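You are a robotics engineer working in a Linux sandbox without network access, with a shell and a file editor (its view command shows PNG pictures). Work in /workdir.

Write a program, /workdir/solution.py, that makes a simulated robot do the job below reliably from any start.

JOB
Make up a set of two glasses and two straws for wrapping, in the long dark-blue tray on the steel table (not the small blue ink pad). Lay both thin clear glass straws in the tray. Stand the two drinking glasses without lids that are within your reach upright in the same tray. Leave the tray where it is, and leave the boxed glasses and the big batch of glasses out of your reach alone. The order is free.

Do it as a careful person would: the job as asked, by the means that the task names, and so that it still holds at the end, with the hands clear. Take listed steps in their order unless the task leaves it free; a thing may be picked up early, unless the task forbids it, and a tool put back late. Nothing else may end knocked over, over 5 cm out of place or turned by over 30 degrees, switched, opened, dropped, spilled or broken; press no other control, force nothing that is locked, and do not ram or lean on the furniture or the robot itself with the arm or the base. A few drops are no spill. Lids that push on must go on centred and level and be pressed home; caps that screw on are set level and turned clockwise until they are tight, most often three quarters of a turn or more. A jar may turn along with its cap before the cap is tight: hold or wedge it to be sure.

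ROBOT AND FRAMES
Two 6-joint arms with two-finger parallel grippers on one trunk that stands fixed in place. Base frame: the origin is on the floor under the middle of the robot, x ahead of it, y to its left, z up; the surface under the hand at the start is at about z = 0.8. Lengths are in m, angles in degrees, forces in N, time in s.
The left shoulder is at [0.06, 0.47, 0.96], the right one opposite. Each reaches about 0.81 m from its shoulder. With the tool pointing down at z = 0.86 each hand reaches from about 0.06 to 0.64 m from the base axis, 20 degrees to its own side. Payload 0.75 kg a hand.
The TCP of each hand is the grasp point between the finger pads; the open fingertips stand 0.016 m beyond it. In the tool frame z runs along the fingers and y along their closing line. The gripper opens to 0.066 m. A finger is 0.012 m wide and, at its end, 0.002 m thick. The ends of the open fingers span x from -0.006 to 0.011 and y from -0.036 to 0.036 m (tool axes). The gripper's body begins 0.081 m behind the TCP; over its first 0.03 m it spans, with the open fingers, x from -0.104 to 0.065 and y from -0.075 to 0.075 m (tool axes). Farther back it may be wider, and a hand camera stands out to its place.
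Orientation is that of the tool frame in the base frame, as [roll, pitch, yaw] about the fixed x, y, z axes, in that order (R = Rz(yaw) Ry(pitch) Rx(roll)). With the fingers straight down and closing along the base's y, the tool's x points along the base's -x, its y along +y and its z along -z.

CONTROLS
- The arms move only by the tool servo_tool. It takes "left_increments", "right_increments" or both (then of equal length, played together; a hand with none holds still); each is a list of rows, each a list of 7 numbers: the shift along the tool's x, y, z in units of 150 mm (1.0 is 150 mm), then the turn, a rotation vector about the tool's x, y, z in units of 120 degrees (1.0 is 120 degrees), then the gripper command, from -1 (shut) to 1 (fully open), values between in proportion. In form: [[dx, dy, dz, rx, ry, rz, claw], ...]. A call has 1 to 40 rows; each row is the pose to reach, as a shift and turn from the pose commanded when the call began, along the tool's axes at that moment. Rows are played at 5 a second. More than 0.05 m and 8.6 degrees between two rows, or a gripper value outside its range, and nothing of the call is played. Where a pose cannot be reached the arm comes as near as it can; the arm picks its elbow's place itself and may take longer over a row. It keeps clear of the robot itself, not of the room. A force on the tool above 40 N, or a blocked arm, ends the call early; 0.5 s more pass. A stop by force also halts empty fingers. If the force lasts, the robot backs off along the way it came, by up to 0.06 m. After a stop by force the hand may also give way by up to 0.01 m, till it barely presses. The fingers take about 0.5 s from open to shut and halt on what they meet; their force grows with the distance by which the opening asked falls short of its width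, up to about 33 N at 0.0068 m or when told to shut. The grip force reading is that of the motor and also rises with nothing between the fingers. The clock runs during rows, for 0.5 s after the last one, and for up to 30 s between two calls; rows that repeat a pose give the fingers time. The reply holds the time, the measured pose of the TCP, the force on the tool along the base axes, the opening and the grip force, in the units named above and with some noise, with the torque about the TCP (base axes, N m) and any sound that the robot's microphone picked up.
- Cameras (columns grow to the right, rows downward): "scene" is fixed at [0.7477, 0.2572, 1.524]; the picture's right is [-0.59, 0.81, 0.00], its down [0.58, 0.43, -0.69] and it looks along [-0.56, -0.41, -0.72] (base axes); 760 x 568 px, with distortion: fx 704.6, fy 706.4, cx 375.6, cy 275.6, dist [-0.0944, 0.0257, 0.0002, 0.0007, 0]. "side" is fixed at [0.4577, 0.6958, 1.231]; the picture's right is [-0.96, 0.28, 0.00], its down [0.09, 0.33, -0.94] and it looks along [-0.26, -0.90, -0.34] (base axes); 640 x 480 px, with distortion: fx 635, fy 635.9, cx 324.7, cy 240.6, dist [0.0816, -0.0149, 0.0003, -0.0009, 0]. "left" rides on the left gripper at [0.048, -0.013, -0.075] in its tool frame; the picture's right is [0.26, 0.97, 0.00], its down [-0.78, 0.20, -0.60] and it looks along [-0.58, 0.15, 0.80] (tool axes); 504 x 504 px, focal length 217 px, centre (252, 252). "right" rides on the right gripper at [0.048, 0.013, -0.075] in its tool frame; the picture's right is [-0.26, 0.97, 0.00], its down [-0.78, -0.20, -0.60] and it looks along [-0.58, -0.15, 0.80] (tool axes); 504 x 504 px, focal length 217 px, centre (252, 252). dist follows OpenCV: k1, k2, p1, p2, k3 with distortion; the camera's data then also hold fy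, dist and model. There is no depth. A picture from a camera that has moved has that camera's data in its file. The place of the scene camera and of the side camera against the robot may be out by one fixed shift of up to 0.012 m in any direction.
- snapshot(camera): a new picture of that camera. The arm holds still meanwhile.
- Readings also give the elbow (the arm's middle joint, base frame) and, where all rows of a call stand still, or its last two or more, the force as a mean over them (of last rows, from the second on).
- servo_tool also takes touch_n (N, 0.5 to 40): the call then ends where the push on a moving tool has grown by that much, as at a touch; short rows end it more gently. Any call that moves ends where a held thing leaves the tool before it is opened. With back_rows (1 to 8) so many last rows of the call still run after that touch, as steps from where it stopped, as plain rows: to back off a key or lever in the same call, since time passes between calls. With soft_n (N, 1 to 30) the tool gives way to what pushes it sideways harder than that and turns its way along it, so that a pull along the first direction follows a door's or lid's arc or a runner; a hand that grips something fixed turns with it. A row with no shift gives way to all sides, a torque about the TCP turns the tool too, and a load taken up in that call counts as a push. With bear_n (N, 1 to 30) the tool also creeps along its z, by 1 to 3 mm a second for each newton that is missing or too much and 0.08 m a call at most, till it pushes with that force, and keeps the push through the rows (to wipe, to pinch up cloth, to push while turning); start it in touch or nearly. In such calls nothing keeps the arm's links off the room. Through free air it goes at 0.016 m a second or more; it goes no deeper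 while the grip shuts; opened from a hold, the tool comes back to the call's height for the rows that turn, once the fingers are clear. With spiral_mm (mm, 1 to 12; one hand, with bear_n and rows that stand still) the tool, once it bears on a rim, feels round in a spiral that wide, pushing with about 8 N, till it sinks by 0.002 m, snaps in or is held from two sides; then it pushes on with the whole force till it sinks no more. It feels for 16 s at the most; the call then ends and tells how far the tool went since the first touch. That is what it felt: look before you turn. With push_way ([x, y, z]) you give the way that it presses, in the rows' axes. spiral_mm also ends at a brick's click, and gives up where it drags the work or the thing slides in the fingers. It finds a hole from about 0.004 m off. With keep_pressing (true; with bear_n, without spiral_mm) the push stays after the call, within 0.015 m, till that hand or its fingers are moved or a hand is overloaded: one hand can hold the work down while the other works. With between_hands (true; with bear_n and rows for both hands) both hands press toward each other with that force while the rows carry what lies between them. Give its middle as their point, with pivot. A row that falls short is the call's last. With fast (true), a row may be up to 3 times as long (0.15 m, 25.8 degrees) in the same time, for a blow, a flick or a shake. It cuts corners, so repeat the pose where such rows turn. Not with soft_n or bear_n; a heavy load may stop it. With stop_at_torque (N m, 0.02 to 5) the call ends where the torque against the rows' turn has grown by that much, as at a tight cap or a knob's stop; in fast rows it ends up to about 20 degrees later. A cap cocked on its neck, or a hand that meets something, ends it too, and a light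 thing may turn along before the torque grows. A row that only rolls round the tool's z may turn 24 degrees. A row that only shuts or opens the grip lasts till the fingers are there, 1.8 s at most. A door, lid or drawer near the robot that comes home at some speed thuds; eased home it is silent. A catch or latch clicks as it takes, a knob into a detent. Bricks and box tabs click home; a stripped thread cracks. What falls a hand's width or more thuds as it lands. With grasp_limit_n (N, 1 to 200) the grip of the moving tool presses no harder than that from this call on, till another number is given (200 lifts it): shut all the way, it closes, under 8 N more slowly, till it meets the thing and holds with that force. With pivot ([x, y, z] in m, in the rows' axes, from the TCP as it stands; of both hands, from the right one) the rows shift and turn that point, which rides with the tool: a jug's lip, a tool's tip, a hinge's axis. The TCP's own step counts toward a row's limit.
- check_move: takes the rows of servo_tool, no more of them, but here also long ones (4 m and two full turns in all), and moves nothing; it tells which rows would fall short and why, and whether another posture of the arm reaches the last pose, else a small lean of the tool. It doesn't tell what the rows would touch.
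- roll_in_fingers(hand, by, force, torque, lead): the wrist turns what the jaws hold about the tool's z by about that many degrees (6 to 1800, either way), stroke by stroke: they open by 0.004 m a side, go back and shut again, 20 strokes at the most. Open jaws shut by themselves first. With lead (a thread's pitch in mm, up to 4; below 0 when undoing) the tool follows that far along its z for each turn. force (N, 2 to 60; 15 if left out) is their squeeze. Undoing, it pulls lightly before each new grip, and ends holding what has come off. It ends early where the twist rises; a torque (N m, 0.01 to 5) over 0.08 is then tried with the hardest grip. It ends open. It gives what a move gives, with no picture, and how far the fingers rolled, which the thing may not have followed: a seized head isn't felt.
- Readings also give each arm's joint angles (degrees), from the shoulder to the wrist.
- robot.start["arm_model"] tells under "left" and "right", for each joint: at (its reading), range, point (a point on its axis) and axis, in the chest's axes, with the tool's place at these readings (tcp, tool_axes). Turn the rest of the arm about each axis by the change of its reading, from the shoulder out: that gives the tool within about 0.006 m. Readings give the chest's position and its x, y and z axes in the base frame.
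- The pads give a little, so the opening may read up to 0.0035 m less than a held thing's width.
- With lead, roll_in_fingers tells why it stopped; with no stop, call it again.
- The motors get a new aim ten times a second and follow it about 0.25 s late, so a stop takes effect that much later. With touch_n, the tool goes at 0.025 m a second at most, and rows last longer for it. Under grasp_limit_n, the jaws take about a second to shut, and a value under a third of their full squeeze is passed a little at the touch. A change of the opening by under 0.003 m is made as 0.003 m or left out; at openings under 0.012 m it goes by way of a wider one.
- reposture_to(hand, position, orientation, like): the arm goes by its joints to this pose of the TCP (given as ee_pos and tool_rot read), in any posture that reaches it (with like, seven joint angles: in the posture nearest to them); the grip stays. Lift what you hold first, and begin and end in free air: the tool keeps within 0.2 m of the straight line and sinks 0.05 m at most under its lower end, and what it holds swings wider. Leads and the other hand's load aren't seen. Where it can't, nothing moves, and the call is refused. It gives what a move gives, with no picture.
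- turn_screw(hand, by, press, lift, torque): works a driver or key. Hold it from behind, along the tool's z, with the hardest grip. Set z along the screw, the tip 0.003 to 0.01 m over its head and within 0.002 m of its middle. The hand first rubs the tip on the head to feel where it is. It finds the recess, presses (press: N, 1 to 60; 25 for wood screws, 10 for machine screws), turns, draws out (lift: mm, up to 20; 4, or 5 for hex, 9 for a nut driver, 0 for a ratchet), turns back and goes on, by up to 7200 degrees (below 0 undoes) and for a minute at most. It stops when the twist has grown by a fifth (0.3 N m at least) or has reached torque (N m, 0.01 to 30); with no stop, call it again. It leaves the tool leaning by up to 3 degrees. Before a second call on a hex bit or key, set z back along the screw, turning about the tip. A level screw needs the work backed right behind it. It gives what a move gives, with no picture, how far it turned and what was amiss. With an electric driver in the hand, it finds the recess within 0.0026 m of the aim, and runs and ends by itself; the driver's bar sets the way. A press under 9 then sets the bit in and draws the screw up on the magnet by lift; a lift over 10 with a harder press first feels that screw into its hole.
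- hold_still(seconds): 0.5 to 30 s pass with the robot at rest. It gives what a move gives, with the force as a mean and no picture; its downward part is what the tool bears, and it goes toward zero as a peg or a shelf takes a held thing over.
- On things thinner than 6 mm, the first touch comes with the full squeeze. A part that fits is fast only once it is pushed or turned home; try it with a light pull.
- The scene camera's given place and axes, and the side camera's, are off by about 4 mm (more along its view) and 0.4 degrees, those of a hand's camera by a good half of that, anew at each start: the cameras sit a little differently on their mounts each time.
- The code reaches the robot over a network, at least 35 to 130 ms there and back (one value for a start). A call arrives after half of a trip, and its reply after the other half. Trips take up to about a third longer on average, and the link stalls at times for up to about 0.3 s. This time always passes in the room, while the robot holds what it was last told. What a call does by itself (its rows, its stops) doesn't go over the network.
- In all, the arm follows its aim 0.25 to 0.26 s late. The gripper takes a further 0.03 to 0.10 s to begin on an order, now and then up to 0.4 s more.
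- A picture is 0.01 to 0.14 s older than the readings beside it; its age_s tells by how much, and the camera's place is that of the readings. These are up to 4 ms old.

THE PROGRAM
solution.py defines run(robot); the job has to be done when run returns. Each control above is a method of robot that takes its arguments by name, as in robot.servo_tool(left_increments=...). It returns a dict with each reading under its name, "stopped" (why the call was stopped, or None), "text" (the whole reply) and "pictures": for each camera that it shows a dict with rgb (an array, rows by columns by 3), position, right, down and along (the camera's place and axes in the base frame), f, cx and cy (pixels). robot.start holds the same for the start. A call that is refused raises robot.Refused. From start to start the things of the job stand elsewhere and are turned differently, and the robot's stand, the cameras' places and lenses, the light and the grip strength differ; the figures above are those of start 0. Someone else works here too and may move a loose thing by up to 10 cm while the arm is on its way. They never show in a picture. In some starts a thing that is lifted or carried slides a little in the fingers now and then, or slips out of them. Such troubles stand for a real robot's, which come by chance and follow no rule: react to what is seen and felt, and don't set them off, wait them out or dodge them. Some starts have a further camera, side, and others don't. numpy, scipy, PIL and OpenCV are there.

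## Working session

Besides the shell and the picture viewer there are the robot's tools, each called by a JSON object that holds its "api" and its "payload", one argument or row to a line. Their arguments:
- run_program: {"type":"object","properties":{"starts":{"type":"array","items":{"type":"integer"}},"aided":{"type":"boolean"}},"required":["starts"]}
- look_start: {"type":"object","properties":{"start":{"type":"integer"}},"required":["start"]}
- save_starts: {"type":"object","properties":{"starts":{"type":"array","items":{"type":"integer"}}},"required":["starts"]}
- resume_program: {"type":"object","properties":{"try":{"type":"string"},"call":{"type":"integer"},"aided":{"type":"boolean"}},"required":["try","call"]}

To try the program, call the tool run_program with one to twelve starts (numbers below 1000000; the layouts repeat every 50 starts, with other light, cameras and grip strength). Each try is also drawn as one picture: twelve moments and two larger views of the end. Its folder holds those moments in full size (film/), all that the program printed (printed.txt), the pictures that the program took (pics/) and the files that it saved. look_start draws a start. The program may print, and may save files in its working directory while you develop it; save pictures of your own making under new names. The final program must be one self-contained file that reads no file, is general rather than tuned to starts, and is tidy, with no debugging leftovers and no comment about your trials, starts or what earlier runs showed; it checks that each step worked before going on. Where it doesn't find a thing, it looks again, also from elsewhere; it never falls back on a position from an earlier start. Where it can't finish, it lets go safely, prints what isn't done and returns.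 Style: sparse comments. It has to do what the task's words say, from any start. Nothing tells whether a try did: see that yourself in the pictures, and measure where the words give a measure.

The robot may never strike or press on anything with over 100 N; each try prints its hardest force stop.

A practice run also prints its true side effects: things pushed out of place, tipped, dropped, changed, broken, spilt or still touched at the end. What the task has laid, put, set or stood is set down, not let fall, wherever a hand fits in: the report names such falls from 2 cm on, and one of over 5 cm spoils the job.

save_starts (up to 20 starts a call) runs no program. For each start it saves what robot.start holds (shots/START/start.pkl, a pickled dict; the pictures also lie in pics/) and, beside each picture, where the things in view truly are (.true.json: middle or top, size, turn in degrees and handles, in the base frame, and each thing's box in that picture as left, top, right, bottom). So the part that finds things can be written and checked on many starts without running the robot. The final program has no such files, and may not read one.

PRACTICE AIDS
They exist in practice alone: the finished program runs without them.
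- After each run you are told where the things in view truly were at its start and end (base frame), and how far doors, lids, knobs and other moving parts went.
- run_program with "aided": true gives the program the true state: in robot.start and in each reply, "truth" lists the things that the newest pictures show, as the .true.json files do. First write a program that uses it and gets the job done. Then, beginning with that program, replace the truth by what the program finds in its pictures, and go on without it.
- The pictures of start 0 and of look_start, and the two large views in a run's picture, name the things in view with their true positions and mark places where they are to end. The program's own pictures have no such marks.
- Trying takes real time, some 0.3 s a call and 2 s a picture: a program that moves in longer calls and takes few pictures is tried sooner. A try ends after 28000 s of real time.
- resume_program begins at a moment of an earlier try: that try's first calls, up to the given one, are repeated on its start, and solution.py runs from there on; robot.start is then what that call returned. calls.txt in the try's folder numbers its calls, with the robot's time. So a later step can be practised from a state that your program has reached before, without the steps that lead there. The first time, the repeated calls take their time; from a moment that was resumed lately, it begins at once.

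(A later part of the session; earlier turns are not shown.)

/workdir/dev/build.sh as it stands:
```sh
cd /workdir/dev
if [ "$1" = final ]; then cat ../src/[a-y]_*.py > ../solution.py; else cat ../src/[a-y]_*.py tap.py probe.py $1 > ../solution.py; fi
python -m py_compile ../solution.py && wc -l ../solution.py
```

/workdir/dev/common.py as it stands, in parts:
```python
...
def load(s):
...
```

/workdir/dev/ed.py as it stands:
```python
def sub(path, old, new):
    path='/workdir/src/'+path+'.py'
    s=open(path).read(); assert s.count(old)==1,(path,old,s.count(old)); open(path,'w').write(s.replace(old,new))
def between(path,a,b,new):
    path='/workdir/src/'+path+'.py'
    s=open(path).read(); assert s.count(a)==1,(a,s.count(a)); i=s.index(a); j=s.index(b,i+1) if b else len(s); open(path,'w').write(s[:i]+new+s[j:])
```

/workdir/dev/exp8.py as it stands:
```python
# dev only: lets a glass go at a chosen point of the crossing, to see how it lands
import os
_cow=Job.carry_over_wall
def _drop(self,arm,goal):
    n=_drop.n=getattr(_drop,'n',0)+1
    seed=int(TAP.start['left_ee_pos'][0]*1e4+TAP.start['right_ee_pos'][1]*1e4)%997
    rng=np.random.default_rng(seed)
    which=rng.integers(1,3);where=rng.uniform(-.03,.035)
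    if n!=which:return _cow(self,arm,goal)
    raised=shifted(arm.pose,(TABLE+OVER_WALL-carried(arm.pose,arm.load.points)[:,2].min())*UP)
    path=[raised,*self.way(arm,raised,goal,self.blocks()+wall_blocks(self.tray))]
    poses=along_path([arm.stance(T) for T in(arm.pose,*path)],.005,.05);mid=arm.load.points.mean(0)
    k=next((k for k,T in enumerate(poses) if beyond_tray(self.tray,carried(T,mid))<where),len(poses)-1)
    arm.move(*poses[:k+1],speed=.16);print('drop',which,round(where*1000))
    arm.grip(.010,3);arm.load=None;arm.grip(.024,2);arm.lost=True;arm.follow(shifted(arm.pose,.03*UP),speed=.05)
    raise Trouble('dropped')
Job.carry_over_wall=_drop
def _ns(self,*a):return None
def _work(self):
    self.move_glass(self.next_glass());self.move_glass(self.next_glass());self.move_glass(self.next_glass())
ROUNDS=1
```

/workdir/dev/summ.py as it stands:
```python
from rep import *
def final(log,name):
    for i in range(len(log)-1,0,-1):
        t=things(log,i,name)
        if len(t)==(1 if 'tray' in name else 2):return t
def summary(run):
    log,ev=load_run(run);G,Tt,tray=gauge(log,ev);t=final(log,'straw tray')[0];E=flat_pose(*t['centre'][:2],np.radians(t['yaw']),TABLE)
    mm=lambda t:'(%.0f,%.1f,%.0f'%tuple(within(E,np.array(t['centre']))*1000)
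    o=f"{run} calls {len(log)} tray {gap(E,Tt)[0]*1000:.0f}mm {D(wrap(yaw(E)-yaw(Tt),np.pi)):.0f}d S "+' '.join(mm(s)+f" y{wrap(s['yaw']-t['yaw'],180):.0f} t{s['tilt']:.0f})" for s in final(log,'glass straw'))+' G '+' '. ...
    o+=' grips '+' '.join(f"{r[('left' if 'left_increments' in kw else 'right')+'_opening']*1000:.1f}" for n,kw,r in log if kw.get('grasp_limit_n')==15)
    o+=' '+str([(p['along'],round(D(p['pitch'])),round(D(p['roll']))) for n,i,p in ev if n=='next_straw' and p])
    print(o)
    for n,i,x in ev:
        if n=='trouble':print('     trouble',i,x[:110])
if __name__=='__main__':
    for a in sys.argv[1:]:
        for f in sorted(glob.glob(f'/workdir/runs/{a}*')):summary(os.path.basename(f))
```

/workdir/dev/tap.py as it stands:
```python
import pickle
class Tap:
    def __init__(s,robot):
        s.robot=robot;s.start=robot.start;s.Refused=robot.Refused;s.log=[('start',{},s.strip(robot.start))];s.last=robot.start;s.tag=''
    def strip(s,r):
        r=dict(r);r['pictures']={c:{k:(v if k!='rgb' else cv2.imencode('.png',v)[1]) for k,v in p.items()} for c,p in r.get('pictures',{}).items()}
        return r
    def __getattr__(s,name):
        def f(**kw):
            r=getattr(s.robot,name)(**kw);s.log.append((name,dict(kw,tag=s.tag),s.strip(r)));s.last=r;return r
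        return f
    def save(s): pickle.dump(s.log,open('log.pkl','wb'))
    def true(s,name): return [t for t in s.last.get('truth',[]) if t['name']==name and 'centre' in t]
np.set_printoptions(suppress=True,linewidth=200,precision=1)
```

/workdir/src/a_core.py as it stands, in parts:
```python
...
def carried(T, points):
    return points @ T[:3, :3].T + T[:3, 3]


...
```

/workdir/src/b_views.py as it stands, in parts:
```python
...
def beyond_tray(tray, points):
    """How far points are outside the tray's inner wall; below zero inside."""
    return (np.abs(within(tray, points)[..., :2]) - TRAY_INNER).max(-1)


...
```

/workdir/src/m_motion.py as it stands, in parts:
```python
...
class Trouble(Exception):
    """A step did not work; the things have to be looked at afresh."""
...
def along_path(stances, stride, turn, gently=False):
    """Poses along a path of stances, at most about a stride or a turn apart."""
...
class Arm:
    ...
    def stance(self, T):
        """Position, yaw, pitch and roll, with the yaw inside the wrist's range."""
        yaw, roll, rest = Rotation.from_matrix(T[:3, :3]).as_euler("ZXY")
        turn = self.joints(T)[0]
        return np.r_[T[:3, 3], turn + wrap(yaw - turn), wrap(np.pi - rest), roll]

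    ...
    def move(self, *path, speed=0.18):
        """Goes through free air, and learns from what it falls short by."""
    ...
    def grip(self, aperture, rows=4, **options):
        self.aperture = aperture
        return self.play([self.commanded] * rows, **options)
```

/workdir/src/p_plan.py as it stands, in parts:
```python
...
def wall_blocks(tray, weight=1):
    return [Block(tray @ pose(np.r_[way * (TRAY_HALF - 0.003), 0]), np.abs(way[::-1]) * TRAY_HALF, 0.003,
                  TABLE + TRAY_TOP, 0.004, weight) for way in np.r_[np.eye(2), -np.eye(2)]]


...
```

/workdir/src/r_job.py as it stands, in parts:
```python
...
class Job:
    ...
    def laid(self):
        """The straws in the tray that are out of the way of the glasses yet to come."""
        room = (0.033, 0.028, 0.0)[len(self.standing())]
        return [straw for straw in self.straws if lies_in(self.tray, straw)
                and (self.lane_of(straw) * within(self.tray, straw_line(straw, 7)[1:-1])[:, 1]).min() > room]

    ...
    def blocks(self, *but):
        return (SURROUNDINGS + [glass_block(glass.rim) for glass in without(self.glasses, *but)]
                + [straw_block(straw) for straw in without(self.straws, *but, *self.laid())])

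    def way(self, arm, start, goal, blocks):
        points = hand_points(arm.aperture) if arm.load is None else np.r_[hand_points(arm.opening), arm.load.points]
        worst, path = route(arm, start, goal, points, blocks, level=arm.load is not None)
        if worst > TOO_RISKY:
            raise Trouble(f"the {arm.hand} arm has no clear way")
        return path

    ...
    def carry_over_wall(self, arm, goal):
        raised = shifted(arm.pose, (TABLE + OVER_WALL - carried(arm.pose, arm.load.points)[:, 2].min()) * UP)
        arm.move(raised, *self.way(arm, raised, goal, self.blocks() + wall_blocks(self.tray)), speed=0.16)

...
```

View /workdir/dev/z.jpg

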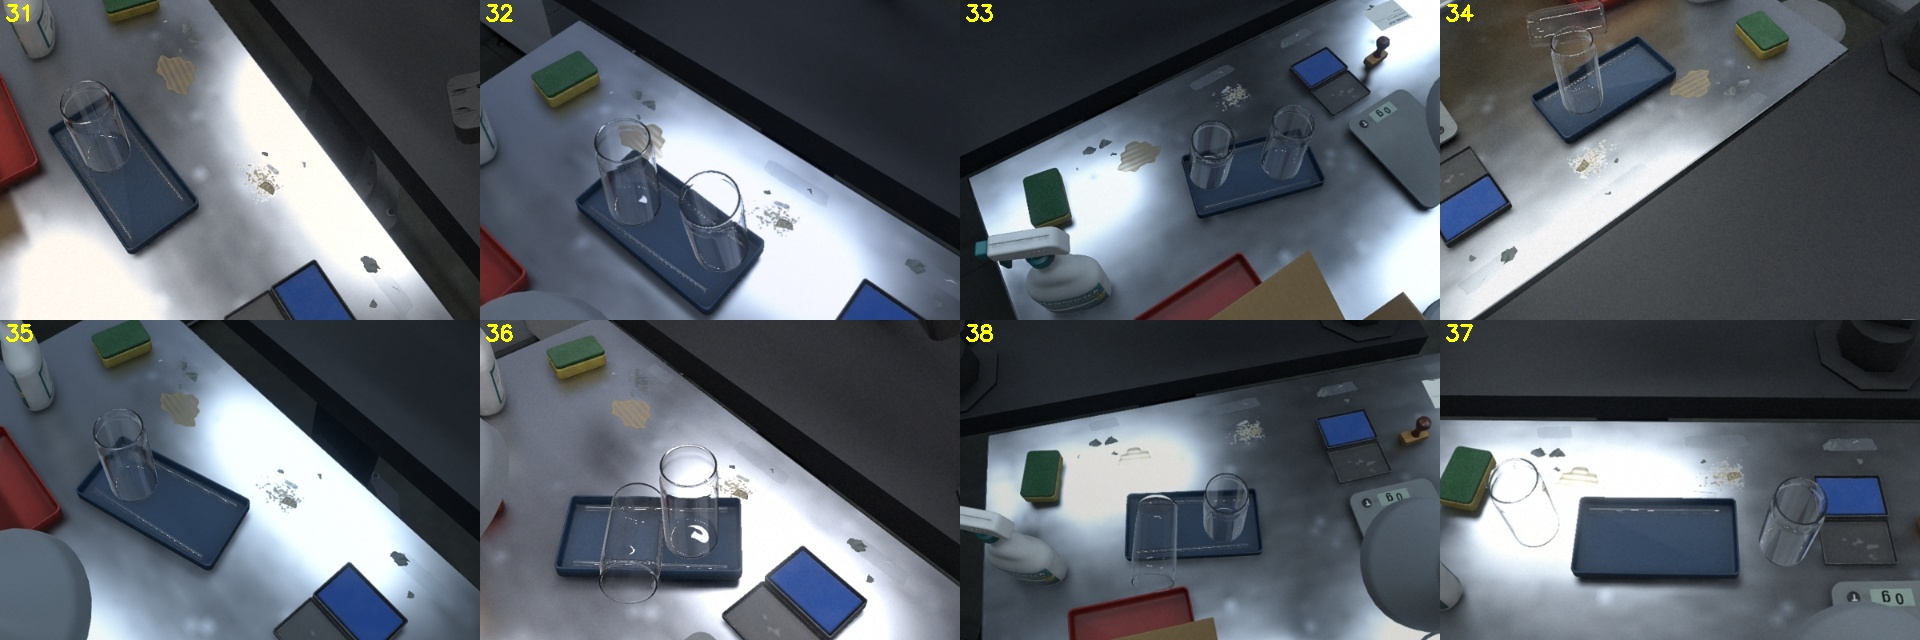

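```bash
cd /workdir/dev; python - <<'EOF'
from ed import *
sub('r_job',"self.blocks() + wall_blocks(self.tray)), speed=0.16)","self.blocks() + wall_blocks(self.tray)), speed=0.2)")
EOF
cat > exp9.py <<'EOF'
# dev only: lets a straw go at a chosen point of its way, to practise recovery
_trav=Job.travel
def _sdrop(self,arm,goal,blocks,speed=.18):
    seed=int(TAP.start['left_ee_pos'][0]*1e4+TAP.start['right_ee_pos'][1]*1e4)%997
    rng=np.random.default_rng(seed+1);which=rng.integers(1,3);where=rng.uniform(-.025,.03)
    if arm.load is None or speed!=.1 or TAP.tag!='lay_straw':return _trav(self,arm,goal,blocks,speed)
    n=_sdrop.n=getattr(_sdrop,'n',0)+1
    if n!=which:return _trav(self,arm,goal,blocks,speed)
    poses=along_path([arm.stance(T) for T in(arm.pose,*self.way(arm,arm.pose,goal,blocks))],.005,.05);mid=arm.load.points.mean(0)
    k=next((k for k,T in enumerate(poses) if beyond_tray(self.tray,carried(T,mid))<where),len(poses)-1)
    arm.move(*poses[:k+1],speed=.1);print('drop',which,round(where*1000))
    arm.grip(.013,3);arm.grip(0,3);raise Trouble('dropped')
Job.travel=_sdrop
_done=Job.done
Job.done=lambda s:len(s.laid())==2
EOF
sed -i '/^def _ns/,$d' exp8.py; sh build.sh exp8.py
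```

```text
1638 ../solution.py
```

{"api": "run_program", "payload": {
  "starts": [32,33],
  "aided": true
}}

```text
start 32: the program ran to its end; ended at 607 s after 330 calls; force stops 0; side effects: glass tipped; picture: runs/028_start32/film.png
truly, at the start (base frame, m): glass straw middle [0.253, -0.002, 0.804], turned -91.0 degrees; straw tray top [0.42, 0.03, 0.803], turned -90.0 degrees; glass straw middle [0.293, 0.047, 0.804], turned 90.0 degrees; drinking glass middle [0.372, 0.21, 0.874], turned 177.0 degrees; drinking glass middle [0.302, -0.17, 0.874], turned -157.0 degrees; ink pad middle [0.39, 0.33, 0.808], turned -90.0 degrees; kitchen scale tare button middle [0.514, 0.305, 0.819], slid to -0.0 (shut 0.0, open 0.002); straw tray middle [0.42, 0.03, 0.811], turned -90.0 degrees; rubber stamp middle [0.4, 0.46, 0.837], turned -85.0 degrees; sponge middle [0.33, -0.28, 0.816]; spray bottle trigger middle [0.487, -0.334, 1.025], turned to -0.0 degrees (shut 0.0, open 20.0); kitchen scale middle [0.6, 0.36, 0.809], turned -90.0 degrees; spray bottle middle [0.5, -0.3, 0.935], turned 70.0 degrees; black plastic lid middle [0.598, 0.512, 0.882], turned 54.0 degrees; black plastic lid middle [0.599, 0.512, 0.849], turned -133.0 degrees; black plastic lid middle [0.598, 0.512, 0.816], turned -92.0 degrees
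truly, at the end (base frame, m): glass straw middle [0.385, 0.029, 0.808], turned -91.0 degrees; straw tray top [0.43, 0.028, 0.803], turned -91.0 degrees; glass straw middle [0.472, 0.026, 0.808], turned 88.0 degrees; drinking glass middle [0.431, 0.07, 0.878], turned 162.0 degrees; drinking glass middle [0.52, -0.041, 0.85], turned -86.0 degrees; spray bottle trigger middle [0.487, -0.334, 1.025], turned to -0.0 degrees (shut 0.0, open 20.0); ink pad middle [0.39, 0.33, 0.808], turned -90.0 degrees; sponge middle [0.33, -0.28, 0.816]; spray bottle middle [0.5, -0.3, 0.935], turned 70.0 degrees
truly, parts that move: kitchen scale tare button slides from 0 (shut) to 2 (open) mm: -0 at the start, -0 to -0 on the way, -0 at the end; spray bottle trigger turns from 0 (shut) to 20 (open) degrees: -0 at the start, -0 to -0 on the way, -0 at the end; long sample box flap turns from 0 (shut) to 190 (open) degrees: 150.1 at the start, 150.1 to 150.1 on the way, 150.1 at the end
Looking afresh: the straw is not where it was.
Looking afresh: the tray is not where it was.
drop 2 -25
Looking afresh: dropped.
Not done: 0 straws and 1 glasses are not in the tray.

start 33: the program ran to its end; ended at 652 s after 357 calls; force stops 0; side effects: glass tipped; drinking glass was let fall 4 cm into its place; picture: runs/028_start33/film.png
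truly, at the start (base frame, m): glass straw middle [0.233, 0.033, 0.804], turned -107.0 degrees; straw tray top [0.476, 0.111, 0.803], turned 73.0 degrees; glass straw middle [0.304, 0.086, 0.804], turned 100.0 degrees; drinking glass middle [0.315, 0.276, 0.874], turned -91.0 degrees; drinking glass middle [0.333, -0.129, 0.874], turned 60.0 degrees; sponge middle [0.33, -0.23, 0.816]; spray bottle trigger middle [0.487, -0.285, 1.025], turned to -0.0 degrees (shut 0.0, open 20.0); spray bottle middle [0.5, -0.25, 0.935], turned 70.0 degrees; straw tray middle [0.476, 0.111, 0.811], turned 73.0 degrees; ink pad middle [0.39, 0.38, 0.808], turned -90.0 degrees; kitchen scale tare button middle [0.514, 0.355, 0.819], slid to -0.0 (shut 0.0, open 0.002); rubber stamp middle [0.4, 0.51, 0.837], turned -85.0 degrees; long sample box flap middle [0.712, -0.125, 0.998], turned to 150.1 degrees (shut 0.0, open 190.0); reject tray middle [0.655, -0.095, 0.815], turned -90.0 degrees
truly, at the end (base frame, m): glass straw middle [0.427, 0.124, 0.808], turned -107.0 degrees; straw tray top [0.478, 0.111, 0.803], turned 73.0 degrees; glass straw middle [0.523, 0.094, 0.808], turned 74.0 degrees; drinking glass middle [0.495, 0.164, 0.878], turned -103.0 degrees; drinking glass middle [0.52, -0.019, 0.858], turned 69.0 degrees; spray bottle trigger middle [0.487, -0.285, 1.025], turned to -0.0 degrees (shut 0.0, open 20.0); ink pad middle [0.39, 0.38, 0.808], turned -90.0 degrees; rubber stamp middle [0.4, 0.51, 0.837], turned -85.0 degrees; sponge middle [0.33, -0.23, 0.816]; spray bottle middle [0.5, -0.25, 0.935], turned 70.0 degrees; packing slip middle [0.31, 0.65, 0.8], its own corners [[0.277, 0.705, 0.8], [0.27, 0.6, 0.8], [0.343, 0.595, 0.8], [0.351, 0.7, 0.8]],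 100% lying open; kitchen scale tare button middle [0.514, 0.355, 0.819], slid to -0.0 (shut 0.0, open 0.002)
truly, parts that move: spray bottle trigger turns from 0 (shut) to 20 (open) degrees: -0 at the start, -0 to -0 on the way, -0 at the end; kitchen scale tare button slides from 0 (shut) to 2 (open) mm: -0 at the start, -0 to -0 on the way, -0 at the end; long sample box flap turns from 0 (shut) to 190 (open) degrees: 150.1 at the start, 150.1 to 150.1 on the way, 150.1 at the end; short sample box flap turns from 0 (shut) to 190 (open) degrees: 112 at the start, 112 to 112 on the way, 112 at the end
Looking afresh: the straw is not where it was.
Looking afresh: the glass has slid in the fingers.
drop 2 -25
Looking afresh: dropped.
Not done: 0 straws and 1 glasses are not in the tray.
```

```bash
cd /workdir/dev; python summ.py 028 | cut -c1-200; for s in 32 33; do python rep.py 028_start$s | sed -n '/dropped/,$p' | head -24| cut -c1-130; done;  sh build.sh exp9.py
```

```text
028_start32 calls 331 tray 10mm -1d S (-0,-45.0,8 y0 t120) (1,42.0,8 y-1 t44) G (-42,0.3,78 t0) (67,91.2,50 t104) grips 6.7 6.7 6.9 [(-0.05, 10, 0), (-0.05, 0, -12), (-0.05, 0, 0), (-0.05, 0, 12)]
     trouble 65 the straw is not where it was
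     trouble 115 the tray is not where it was
     trouble 221 dropped
028_start33 calls 358 tray 2mm 0d S (-2,52.6,8 y0 t64) (-3,-48.0,8 y1 t25) G (56,-0.8,78 t0) (-112,-78.2,58 t86) grips 6.8 6.8 [(-0.03, 10, 0), (-0.05, 20, -12), (-0.05, 20, 0)]
     trouble 69 the straw is not where it was
     trouble 143 the glass has slid in the fingers
     trouble 248 dropped
221 trouble dropped
258 find_glasses 0.42 [ 39 -14] 0.09 [ 390 -127]
258 fit_glass str 0.58 err [ 0  0 -2] t0.1/0 guess [-3  1  2] t0.0/0
258 straws_in_tray 0.24 [-1 33] 0.17 [ -4 -54]
258 survey s[-1 33]z8 s[ -4 -54]z8 g[ 39 -11]t0 laid 2 standing 1
294 find_glasses 0.40 [ 39 -14] 0.16 [ 374 -238]
294 fit_glass str 0.58 err [-1  1 -2] t0.5/0 guess [-3  1  2] t0.0/0
294 straws_in_tray 0.25 [-1 33] 0.18 [ -5 -54]
294 survey s[-1 33]z8 s[ -5 -54]z8 g[ 40 -12]t0 laid 2 standing 1
330 find_glasses 0.40 [ 39 -14] 0.12 [ 238 -136]
330 fit_glass str 0.56 err [-1  1 -2] t0.6/0 guess [-3  1  2] t0.0/0
330 straws_in_tray 0.25 [-1 34] 0.17 [ -5 -53]
330 survey s[-1 34]z8 s[ -5 -53]z8 g[ 40 -12]t0 laid 2 standing 1
248 trouble dropped
285 find_glasses 0.38 [59 -6] 0.12 [ 66 -12]
285 fit_glass str 0.50 err [-1  0 -2] t0.0/0 guess [-5 -2  2] t0.0/0
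285 straws_in_tray 0.29 [  1 -50] 0.27 [ 0 48]
285 survey s[  1 -50]z8 s[ 0 48]z8 g[56 -4]t0 laid 2 standing 1
321 find_glasses 0.37 [59 -6] 0.08 [ 59 -15]
321 fit_glass str 0.49 err [-3  0  0] t0.6/0 guess [-4 -1  2] t0.0/0
321 straws_in_tray 0.30 [  2 -50] 0.28 [ 1 48]
321 survey s[  2 -50]z8 s[ 1 48]z8 g[57 -5]t0 laid 2 standing 1
357 find_glasses 0.35 [58 -5] 0.12 [ 62 -13]
357 fit_glass str 0.44 err [-2  0 -1] t0.5/0 guess [-3 -1  2] t0.0/0
357 straws_in_tray 0.31 [  1 -50] 0.28 [ 1 49]
357 survey s[  1 -50]z8 s[ 1 49]z8 g[58 -4]t0 laid 2 standing 1
1636 ../solution.py
```

{"api": "run_program", "payload": {
  "starts": [39,37,31,34,35,36],
  "aided": true
}}

```text
start 39: the program ran to its end; ended at 380 s after 191 calls; force stops 0; side effects: glass straw was let fall 3 cm into its place; picture: runs/029_start39/film.png
truly, at the start (base frame, m): glass straw middle [0.29, 0.1, 0.804], turned -119.0 degrees; straw tray top [0.518, 0.074, 0.803], turned -106.0 degrees; glass straw middle [0.379, 0.053, 0.804], turned 102.0 degrees; drinking glass middle [0.292, 0.291, 0.874], turned -8.0 degrees; drinking glass middle [0.314, -0.109, 0.874], turned -5.0 degrees; sponge middle [0.38, -0.23, 0.816]; spray bottle trigger middle [0.537, -0.284, 1.025], turned to -0.0 degrees (shut 0.0, open 20.0); spray bottle middle [0.55, -0.25, 0.935], turned 70.0 degrees; straw tray middle [0.518, 0.074, 0.811], turned -106.0 degrees; ink pad middle [0.44, 0.38, 0.808], turned -90.0 degrees; kitchen scale tare button middle [0.564, 0.355, 0.819], slid to -0.0 (shut 0.0, open 0.002); rubber stamp middle [0.45, 0.51, 0.837], turned -85.0 degrees; reject tray middle [0.705, -0.095, 0.815], turned -90.0 degrees; long sample box flap middle [0.762, -0.125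, 0.998], turned to 150.1 degrees (shut 0.0, open 190.0)
truly, at the end (base frame, m): glass straw middle [0.56, 0.059, 0.808], turned -106.0 degrees; straw tray top [0.516, 0.074, 0.803], turned -106.0 degrees; glass straw middle [0.474, 0.069, 0.808], turned 77.0 degrees; drinking glass middle [0.292, 0.291, 0.874], turned -8.0 degrees; drinking glass middle [0.314, -0.109, 0.874], turned -5.0 degrees; spray bottle trigger middle [0.537, -0.284, 1.025], turned to -0.0 degrees (shut 0.0, open 20.0); ink pad middle [0.44, 0.38, 0.808], turned -90.0 degrees; rubber stamp middle [0.45, 0.51, 0.837], turned -85.0 degrees; sponge middle [0.38, -0.23, 0.816]; packing slip middle [0.36, 0.65, 0.8], its own corners [[0.327, 0.705, 0.8], [0.319, 0.6, 0.8], [0.393, 0.595, 0.8], [0.401, 0.7, 0.8]], 100% lying open; spray bottle middle [0.55, -0.25, 0.935], turned 70.0 degrees; kitchen scale tare button middle [0.564, 0.355, 0.819], slid to -0.0 (shut 0.0, open 0.002)
truly, parts that move: spray bottle trigger turns from 0 (shut) to 20 (open) degrees: -0 at the start, -0 to -0 on the way, -0 at the end; kitchen scale tare button slides from 0 (shut) to 2 (open) mm: -0 at the start, -0 to -0 on the way, -0 at the end; long sample box flap turns from 0 (shut) to 190 (open) degrees: 150.1 at the start, 150.1 to 150.1 on the way, 150.1 at the end; short sample box flap turns from 0 (shut) to 190 (open) degrees: 112 at the start, 112 to 112 on the way, 112 at the end
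drop 1 -11
Looking afresh: dropped.
Looking afresh: the straw is not where it was.

start 37: the program ran to its end; ended at 625 s after 320 calls; force stops 1, the hardest at 43 N; side effects: none; picture: runs/029_start37/film.png
truly, at the start (base frame, m): glass straw middle [0.271, 0.081, 0.804], turned 86.0 degrees; straw tray top [0.42, 0.08, 0.803], turned -90.0 degrees; glass straw middle [0.306, 0.094, 0.804], turned -86.0 degrees; drinking glass middle [0.429, 0.267, 0.874], turned 179.0 degrees; drinking glass middle [0.404, -0.105, 0.874], turned 67.0 degrees; kitchen scale tare button middle [0.514, 0.355, 0.819], slid to -0.0 (shut 0.0, open 0.002); ink pad middle [0.39, 0.38, 0.808], turned -90.0 degrees; rubber stamp middle [0.4, 0.51, 0.837], turned -85.0 degrees; kitchen scale middle [0.6, 0.41, 0.809], turned -90.0 degrees; straw tray middle [0.42, 0.08, 0.811], turned -90.0 degrees; sponge middle [0.33, -0.23, 0.816]; spray bottle trigger middle [0.487, -0.285, 1.025], turned to -0.0 degrees (shut 0.0, open 20.0); black plastic lid middle [0.599, 0.562, 0.882], turned 54.0 degrees; spray bottle middle [0.5, -0.25, 0.935], turned 70.0 degrees; black plastic lid middle [0.598, 0.562, 0.816], turned -92.0 degrees; black plastic lid middle [0.675, 0.562, 0.882], turned 106.0 degrees
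truly, at the end (base frame, m): glass straw middle [0.472, 0.075, 0.808], turned 93.0 degrees; straw tray top [0.434, 0.072, 0.803], turned -88.0 degrees; glass straw middle [0.387, 0.069, 0.808], turned -90.0 degrees; drinking glass middle [0.429, 0.267, 0.874], turned 179.0 degrees; drinking glass middle [0.404, -0.105, 0.874], turned 67.0 degrees; spray bottle trigger middle [0.487, -0.285, 1.025], turned to -0.0 degrees (shut 0.0, open 20.0); ink pad middle [0.39, 0.38, 0.808], turned -90.0 degrees; rubber stamp middle [0.4, 0.51, 0.837], turned -85.0 degrees; sponge middle [0.33, -0.23, 0.816]; spray bottle middle [0.5, -0.25, 0.935], turned 70.0 degrees; packing slip middle [0.31, 0.65, 0.8], its own corners [[0.277, 0.705, 0.8], [0.27, 0.6, 0.8], [0.343, 0.595, 0.8], [0.351, 0.7, 0.8]], 100% lying open; kitchen scale tare button middle [0.514, 0.355, 0.819], slid to -0.0 (shut 0.0, open 0.002)
truly, parts that move: kitchen scale tare button slides from 0 (shut) to 2 (open) mm: -0 at the start, -0 to -0 on the way, -0 at the end; spray bottle trigger turns from 0 (shut) to 20 (open) degrees: -0 at the start, -0 to -0 on the way, -0 at the end; long sample box flap turns from 0 (shut) to 190 (open) degrees: 150.1 at the start, 150.1 to 150.1 on the way, 150.1 at the end
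drop 2 23
Looking afresh: dropped.
Looking afresh: the left hand does not hold what it should.
Looking afresh: the straw is not where it was.
Looking afresh: the tray is not where it was.

start 31: the program ran to its end; ended at 435 s after 234 calls; force stops 0; side effects: none; picture: runs/029_start31/film.png
truly, at the start (base frame, m): glass straw middle [0.398, 0.045, 0.804], turned 87.0 degrees; straw tray top [0.531, 0.066, 0.803], turned 97.0 degrees; glass straw middle [0.341, 0.073, 0.804], turned -72.0 degrees; drinking glass middle [0.421, 0.256, 0.874], turned 97.0 degrees; drinking glass middle [0.311, -0.113, 0.874], turned 170.0 degrees; sponge middle [0.38, -0.23, 0.816]; spray bottle trigger middle [0.537, -0.284, 1.025], turned to -0.0 degrees (shut 0.0, open 20.0); spray bottle middle [0.55, -0.25, 0.935], turned 70.0 degrees; straw tray middle [0.531, 0.066, 0.811], turned 97.0 degrees; ink pad middle [0.44, 0.38, 0.808], turned -90.0 degrees; reject tray middle [0.705, -0.095, 0.815], turned -90.0 degrees; long sample box flap middle [0.762, -0.125, 0.998], turned to 150.1 degrees (shut 0.0, open 190.0); kitchen scale tare button middle [0.564, 0.355, 0.819], slid to -0.0 (shut 0.0, open 0.002); rubber stamp middle [0.45, 0.51, 0.837], turned -85.0 degrees
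truly, at the end (base frame, m): glass straw middle [0.499, 0.054, 0.808], turned 96.0 degrees; straw tray top [0.545, 0.062, 0.803], turned 95.0 degrees; glass straw middle [0.581, 0.068, 0.808], turned -84.0 degrees; drinking glass middle [0.421, 0.256, 0.874], turned 97.0 degrees; drinking glass middle [0.311, -0.113, 0.874], turned 170.0 degrees; spray bottle trigger middle [0.537, -0.284, 1.025], turned to -0.0 degrees (shut 0.0, open 20.0); ink pad middle [0.44, 0.38, 0.808], turned -90.0 degrees; rubber stamp middle [0.45, 0.51, 0.837], turned -85.0 degrees; sponge middle [0.38, -0.23, 0.816]; packing slip middle [0.36, 0.65, 0.8], its own corners [[0.327, 0.705, 0.8], [0.319, 0.6, 0.8], [0.393, 0.595, 0.8], [0.401, 0.7, 0.8]], 100% lying open; spray bottle middle [0.55, -0.25, 0.935], turned 70.0 degrees; kitchen scale tare button middle [0.564, 0.355, 0.819], slid to -0.0 (shut 0.0, open 0.002)
truly, parts that move: spray bottle trigger turns from 0 (shut) to 20 (open) degrees: -0 at the start, -0 to -0 on the way, -0 at the end; long sample box flap turns from 0 (shut) to 190 (open) degrees: 150.1 at the start, 150.1 to 150.1 on the way, 150.1 at the end; kitchen scale tare button slides from 0 (shut) to 2 (open) mm: -0 at the start, -0 to -0 on the way, -0 at the end; desk lamp switch slides from 0 (shut) to 2 (open) mm: -0 at the start, -0 to -0 on the way, -0 at the end
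drop 2 -4
Looking afresh: dropped.
Looking afresh: the tray is not where it was.

start 34: the program ran to its end; ended at 514 s after 277 calls; force stops 0; side effects: none; picture: runs/029_start34/film.png
truly, at the start (base frame, m): glass straw middle [0.252, -0.017, 0.804], turned -72.0 degrees; straw tray top [0.42, 0.03, 0.803], turned -90.0 degrees; glass straw middle [0.31, 0.03, 0.804], turned -90.0 degrees; drinking glass middle [0.242, 0.217, 0.874], turned -23.0 degrees; drinking glass middle [0.366, -0.149, 0.874], turned 112.0 degrees; straw tray middle [0.42, 0.03, 0.811], turned -90.0 degrees; sponge middle [0.33, -0.28, 0.816]; spray bottle middle [0.5, -0.3, 0.935], turned 70.0 degrees; ink pad middle [0.39, 0.33, 0.808], turned -90.0 degrees; kitchen scale tare button middle [0.514, 0.305, 0.819], slid to -0.0 (shut 0.0, open 0.002); rubber stamp middle [0.4, 0.46, 0.837], turned -85.0 degrees; reject tray middle [0.655, -0.145, 0.815], turned -90.0 degrees; kitchen scale middle [0.6, 0.36, 0.809], turned -90.0 degrees; long sample box flap middle [0.712, -0.175, 0.998], turned to 150.1 degrees (shut 0.0, open 190.0); black plastic lid middle [0.598, 0.512, 0.882], turned 54.0 degrees; black plastic lid middle [0.599, 0.512, 0.849], turned -133.0 degrees
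truly, at the end (base frame, m): glass straw middle [0.459, 0.032, 0.808], turned -91.0 degrees; straw tray top [0.416, 0.028, 0.803], turned -88.0 degrees; glass straw middle [0.37, 0.023, 0.808], turned -85.0 degrees; drinking glass middle [0.242, 0.217, 0.874], turned -23.0 degrees; drinking glass middle [0.366, -0.149, 0.874], turned 112.0 degrees; spray bottle trigger middle [0.487, -0.335, 1.025], turned to -0.0 degrees (shut 0.0, open 20.0); rubber stamp middle [0.4, 0.46, 0.837], turned -85.0 degrees; sponge middle [0.33, -0.28, 0.816]; ink pad middle [0.39, 0.33, 0.808], turned -90.0 degrees; spray bottle middle [0.5, -0.3, 0.935], turned 70.0 degrees; packing slip middle [0.31, 0.6, 0.8], its own corners [[0.277, 0.655, 0.8], [0.27, 0.55, 0.8], [0.343, 0.545, 0.8], [0.351, 0.65, 0.8]], 100% lying open; kitchen scale tare button middle [0.514, 0.305, 0.819], slid to -0.0 (shut 0.0, open 0.002); black plastic lid middle [0.598, 0.512, 0.882], turned 54.0 degrees
truly, parts that move: kitchen scale tare button slides from 0 (shut) to 2 (open) mm: -0 at the start, -0 to -0 on the way, -0 at the end; long sample box flap turns from 0 (shut) to 190 (open) degrees: 150.1 at the start, 150.1 to 150.1 on the way, 150.1 at the end; spray bottle trigger turns from 0 (shut) to 20 (open) degrees: -0 at the start, -0 to -0 on the way, -0 at the end
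drop 1 6
Looking afresh: dropped.
Looking afresh: the straw is not where it was.
Looking afresh: the tray is not where it was.

start 35: the program ran to its end; ended at 433 s after 220 calls; force stops 0; side effects: none; picture: runs/029_start35/film.png
truly, at the start (base frame, m): glass straw middle [0.296, 0.052, 0.804], turned -73.0 degrees; straw tray top [0.51, 0.028, 0.803], turned 110.0 degrees; glass straw middle [0.36, 0.03, 0.804], turned -90.0 degrees; drinking glass middle [0.306, 0.231, 0.874], turned 4.0 degrees; drinking glass middle [0.32, -0.158, 0.874], turned 171.0 degrees; sponge middle [0.38, -0.28, 0.816]; ink pad middle [0.44, 0.33, 0.808], turned -90.0 degrees; straw tray middle [0.51, 0.028, 0.811], turned 110.0 degrees; spray bottle middle [0.55, -0.3, 0.935], turned 70.0 degrees; kitchen scale tare button middle [0.564, 0.305, 0.819], slid to -0.0 (shut 0.0, open 0.002); rubber stamp middle [0.45, 0.46, 0.837], turned -85.0 degrees; reject tray middle [0.705, -0.145, 0.815], turned -90.0 degrees; long sample box flap middle [0.762, -0.175, 0.998], turned to 150.1 degrees (shut 0.0, open 190.0); kitchen scale middle [0.65, 0.36, 0.809], turned -90.0 degrees
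truly, at the end (base frame, m): glass straw middle [0.552, 0.041, 0.808], turned -72.0 degrees; straw tray top [0.511, 0.026, 0.803], turned 110.0 degrees; glass straw middle [0.469, 0.011, 0.808], turned -69.0 degrees; drinking glass middle [0.306, 0.231, 0.874], turned 4.0 degrees; drinking glass middle [0.32, -0.158, 0.874], turned 171.0 degrees; spray bottle trigger middle [0.537, -0.334, 1.025], turned to -0.0 degrees (shut 0.0, open 20.0); sponge middle [0.38, -0.28, 0.816]; ink pad middle [0.44, 0.33, 0.808], turned -90.0 degrees; spray bottle middle [0.55, -0.3, 0.935], turned 70.0 degrees
truly, parts that move: kitchen scale tare button slides from 0 (shut) to 2 (open) mm: -0 at the start, -0 to -0 on the way, -0 at the end; long sample box flap turns from 0 (shut) to 190 (open) degrees: 150.1 at the start, 150.1 to 150.1 on the way, 150.1 at the end; spray bottle trigger turns from 0 (shut) to 20 (open) degrees: -0 at the start, -0 to -0 on the way, -0 at the end; desk lamp switch slides from 0 (shut) to 2 (open) mm: -0 at the start, -0 to -0 on the way, -0 at the end; short sample box flap turns from 0 (shut) to 190 (open) degrees: 112 at the start, 112 to 112 on the way, 112 at the end
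drop 1 -1
Looking afresh: dropped.
Looking afresh: the straw is not where it was.

start 36: the program ran to its end; ended at 587 s after 289 calls; force stops 0; side effects: none; picture: runs/029_start36/film.png
truly, at the start (base frame, m): glass straw middle [0.25, 0.03, 0.804], turned -90.0 degrees; straw tray top [0.457, 0.132, 0.803], turned 138.0 degrees; glass straw middle [0.31, 0.03, 0.804], turned -90.0 degrees; drinking glass middle [0.246, 0.203, 0.874], turned 135.0 degrees; drinking glass middle [0.437, -0.117, 0.874], turned -94.0 degrees; straw tray middle [0.457, 0.132, 0.811], turned 138.0 degrees; sponge middle [0.33, -0.28, 0.816]; spray bottle middle [0.5, -0.3, 0.935], turned 70.0 degrees; spray bottle trigger middle [0.487, -0.335, 1.025], turned to -0.0 degrees (shut 0.0, open 20.0); ink pad middle [0.39, 0.33, 0.808], turned -90.0 degrees; kitchen scale tare button middle [0.514, 0.305, 0.819], slid to -0.0 (shut 0.0, open 0.002); reject tray middle [0.655, -0.145, 0.815], turned -90.0 degrees; long sample box flap middle [0.712, -0.175, 0.998], turned to 150.1 degrees (shut 0.0, open 190.0); rubber stamp middle [0.4, 0.46, 0.837], turned -85.0 degrees
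truly, at the end (base frame, m): glass straw middle [0.247, 0.03, 0.804], turned -89.0 degrees; straw tray top [0.457, 0.131, 0.803], turned 138.0 degrees; glass straw middle [0.326, -0.025, 0.804], turned -47.0 degrees; drinking glass middle [0.246, 0.203, 0.874], turned 135.0 degrees; drinking glass middle [0.437, -0.117, 0.874], turned -94.0 degrees; spray bottle trigger middle [0.487, -0.335, 1.025], turned to -0.0 degrees (shut 0.0, open 20.0); rubber stamp middle [0.4, 0.46, 0.837], turned -85.0 degrees; sponge middle [0.33, -0.28, 0.816]; ink pad middle [0.39, 0.33, 0.808], turned -90.0 degrees; packing slip middle [0.31, 0.6, 0.8], its own corners [[0.277, 0.655, 0.8], [0.27, 0.55, 0.8], [0.343, 0.545, 0.8], [0.351, 0.65, 0.8]], 100% lying open; spray bottle middle [0.5, -0.3, 0.935], turned 70.0 degrees; kitchen scale tare button middle [0.514, 0.305, 0.819], slid to -0.0 (shut 0.0, open 0.002); black plastic lid middle [0.598, 0.512, 0.882], turned 54.0 degrees
truly, parts that move: spray bottle trigger turns from 0 (shut) to 20 (open) degrees: -0 at the start, -0 to -0 on the way, -0 at the end; kitchen scale tare button slides from 0 (shut) to 2 (open) mm: -0 at the start, -0 to -0 on the way, -0 at the end; long sample box flap turns from 0 (shut) to 190 (open) degrees: 150.1 at the start, 150.1 to 150.1 on the way, 150.1 at the end
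drop 1 1
Looking afresh: dropped.
Looking afresh: the left arm has no clear way.
Looking afresh: the left arm has no clear way.
Looking afresh: the left arm has no clear way.
Looking afresh: the straw is not where it was.
Not done: 2 straws and 2 glasses are not in the tray.
```

```bash
cd /workdir; ls; ls dev; wc -l src/*.py; cat dev/build.sh; cat dev/ed.py
```

```text
__pycache__
dev
pics
runs
shots
solution.py
src
src_bak_011
src_bak_012
src_bak_024
start0
ba.py
base.py
build.sh
cal.py
common.py
crop.jpg
crop.py
depth.py
design.py
ed.py
ends.py
exp1.py
exp2.py
exp3.py
exp4.py
exp5.py
exp6.py
exp7.py
exp8.py
exp9.py
expbase.py
extra.py
fing.py
fing2.py
fit.py
fit2.py
fr.py
fr2.py
geo.py
getcal.py
jumps.py
lag.py
lag2.py
lag3.py
lag4.py
lag5.py
laid.py
lay.py
lay0.png
lay1.png
lay2.py
lib.py
ph.py
pics.py
probe.py
prof.py
reach.py
rep.py
s.txt
scene0.jpg
scene1.jpg
scene2.jpg
scene3.jpg
sfm.py
sfm_004_start1.pkl
sfm_004_start2.pkl
sfm_004_start3.pkl
sheet.jpg
sheet.py
side.jpg
slides.py
st.py
summ.py
t.py
t_along.py
t_cal.py
t_dim.py
t_find.py
t_find2.py
t_floor.py
t_force.py
t_gheld.py
t_glass.py
t_gstat.py
t_held.py
t_job.py
t_laid.py
t_line.py
t_line2.py
t_mask.py
t_plan.py
t_plan2.py
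t_plan3.py
t_prof.py
t_shape.py
t_shape2.py
t_still.py
t_surv.py
t_surv2.py
t_wb.py
tap.py
v1.py
vt.py
z.jpg
z.py
  147 src/a_core.py
  233 src/b_views.py
   81 src/c_calib.py
  267 src/d_find.py
  145 src/m_motion.py
  257 src/p_plan.py
  442 src/r_job.py
 1572 total
cd /workdir/dev
if [ "$1" = final ]; then cat ../src/[a-y]_*.py > ../solution.py; else cat ../src/[a-y]_*.py tap.py probe.py $1 > ../solution.py; fi
python -m py_compile ../solution.py && wc -l ../solution.py
def sub(path, old, new):
    path='/workdir/src/'+path+'.py'
    s=open(path).read(); assert s.count(old)==1,(path,old,s.count(old)); open(path,'w').write(s.replace(old,new))
def between(path,a,b,new):
    path='/workdir/src/'+path+'.py'
    s=open(path).read(); assert s.count(a)==1,(a,s.count(a)); i=s.index(a); j=s.index(b,i+1) if b else len(s); open(path,'w').write(s[:i]+new+s[j:])
```

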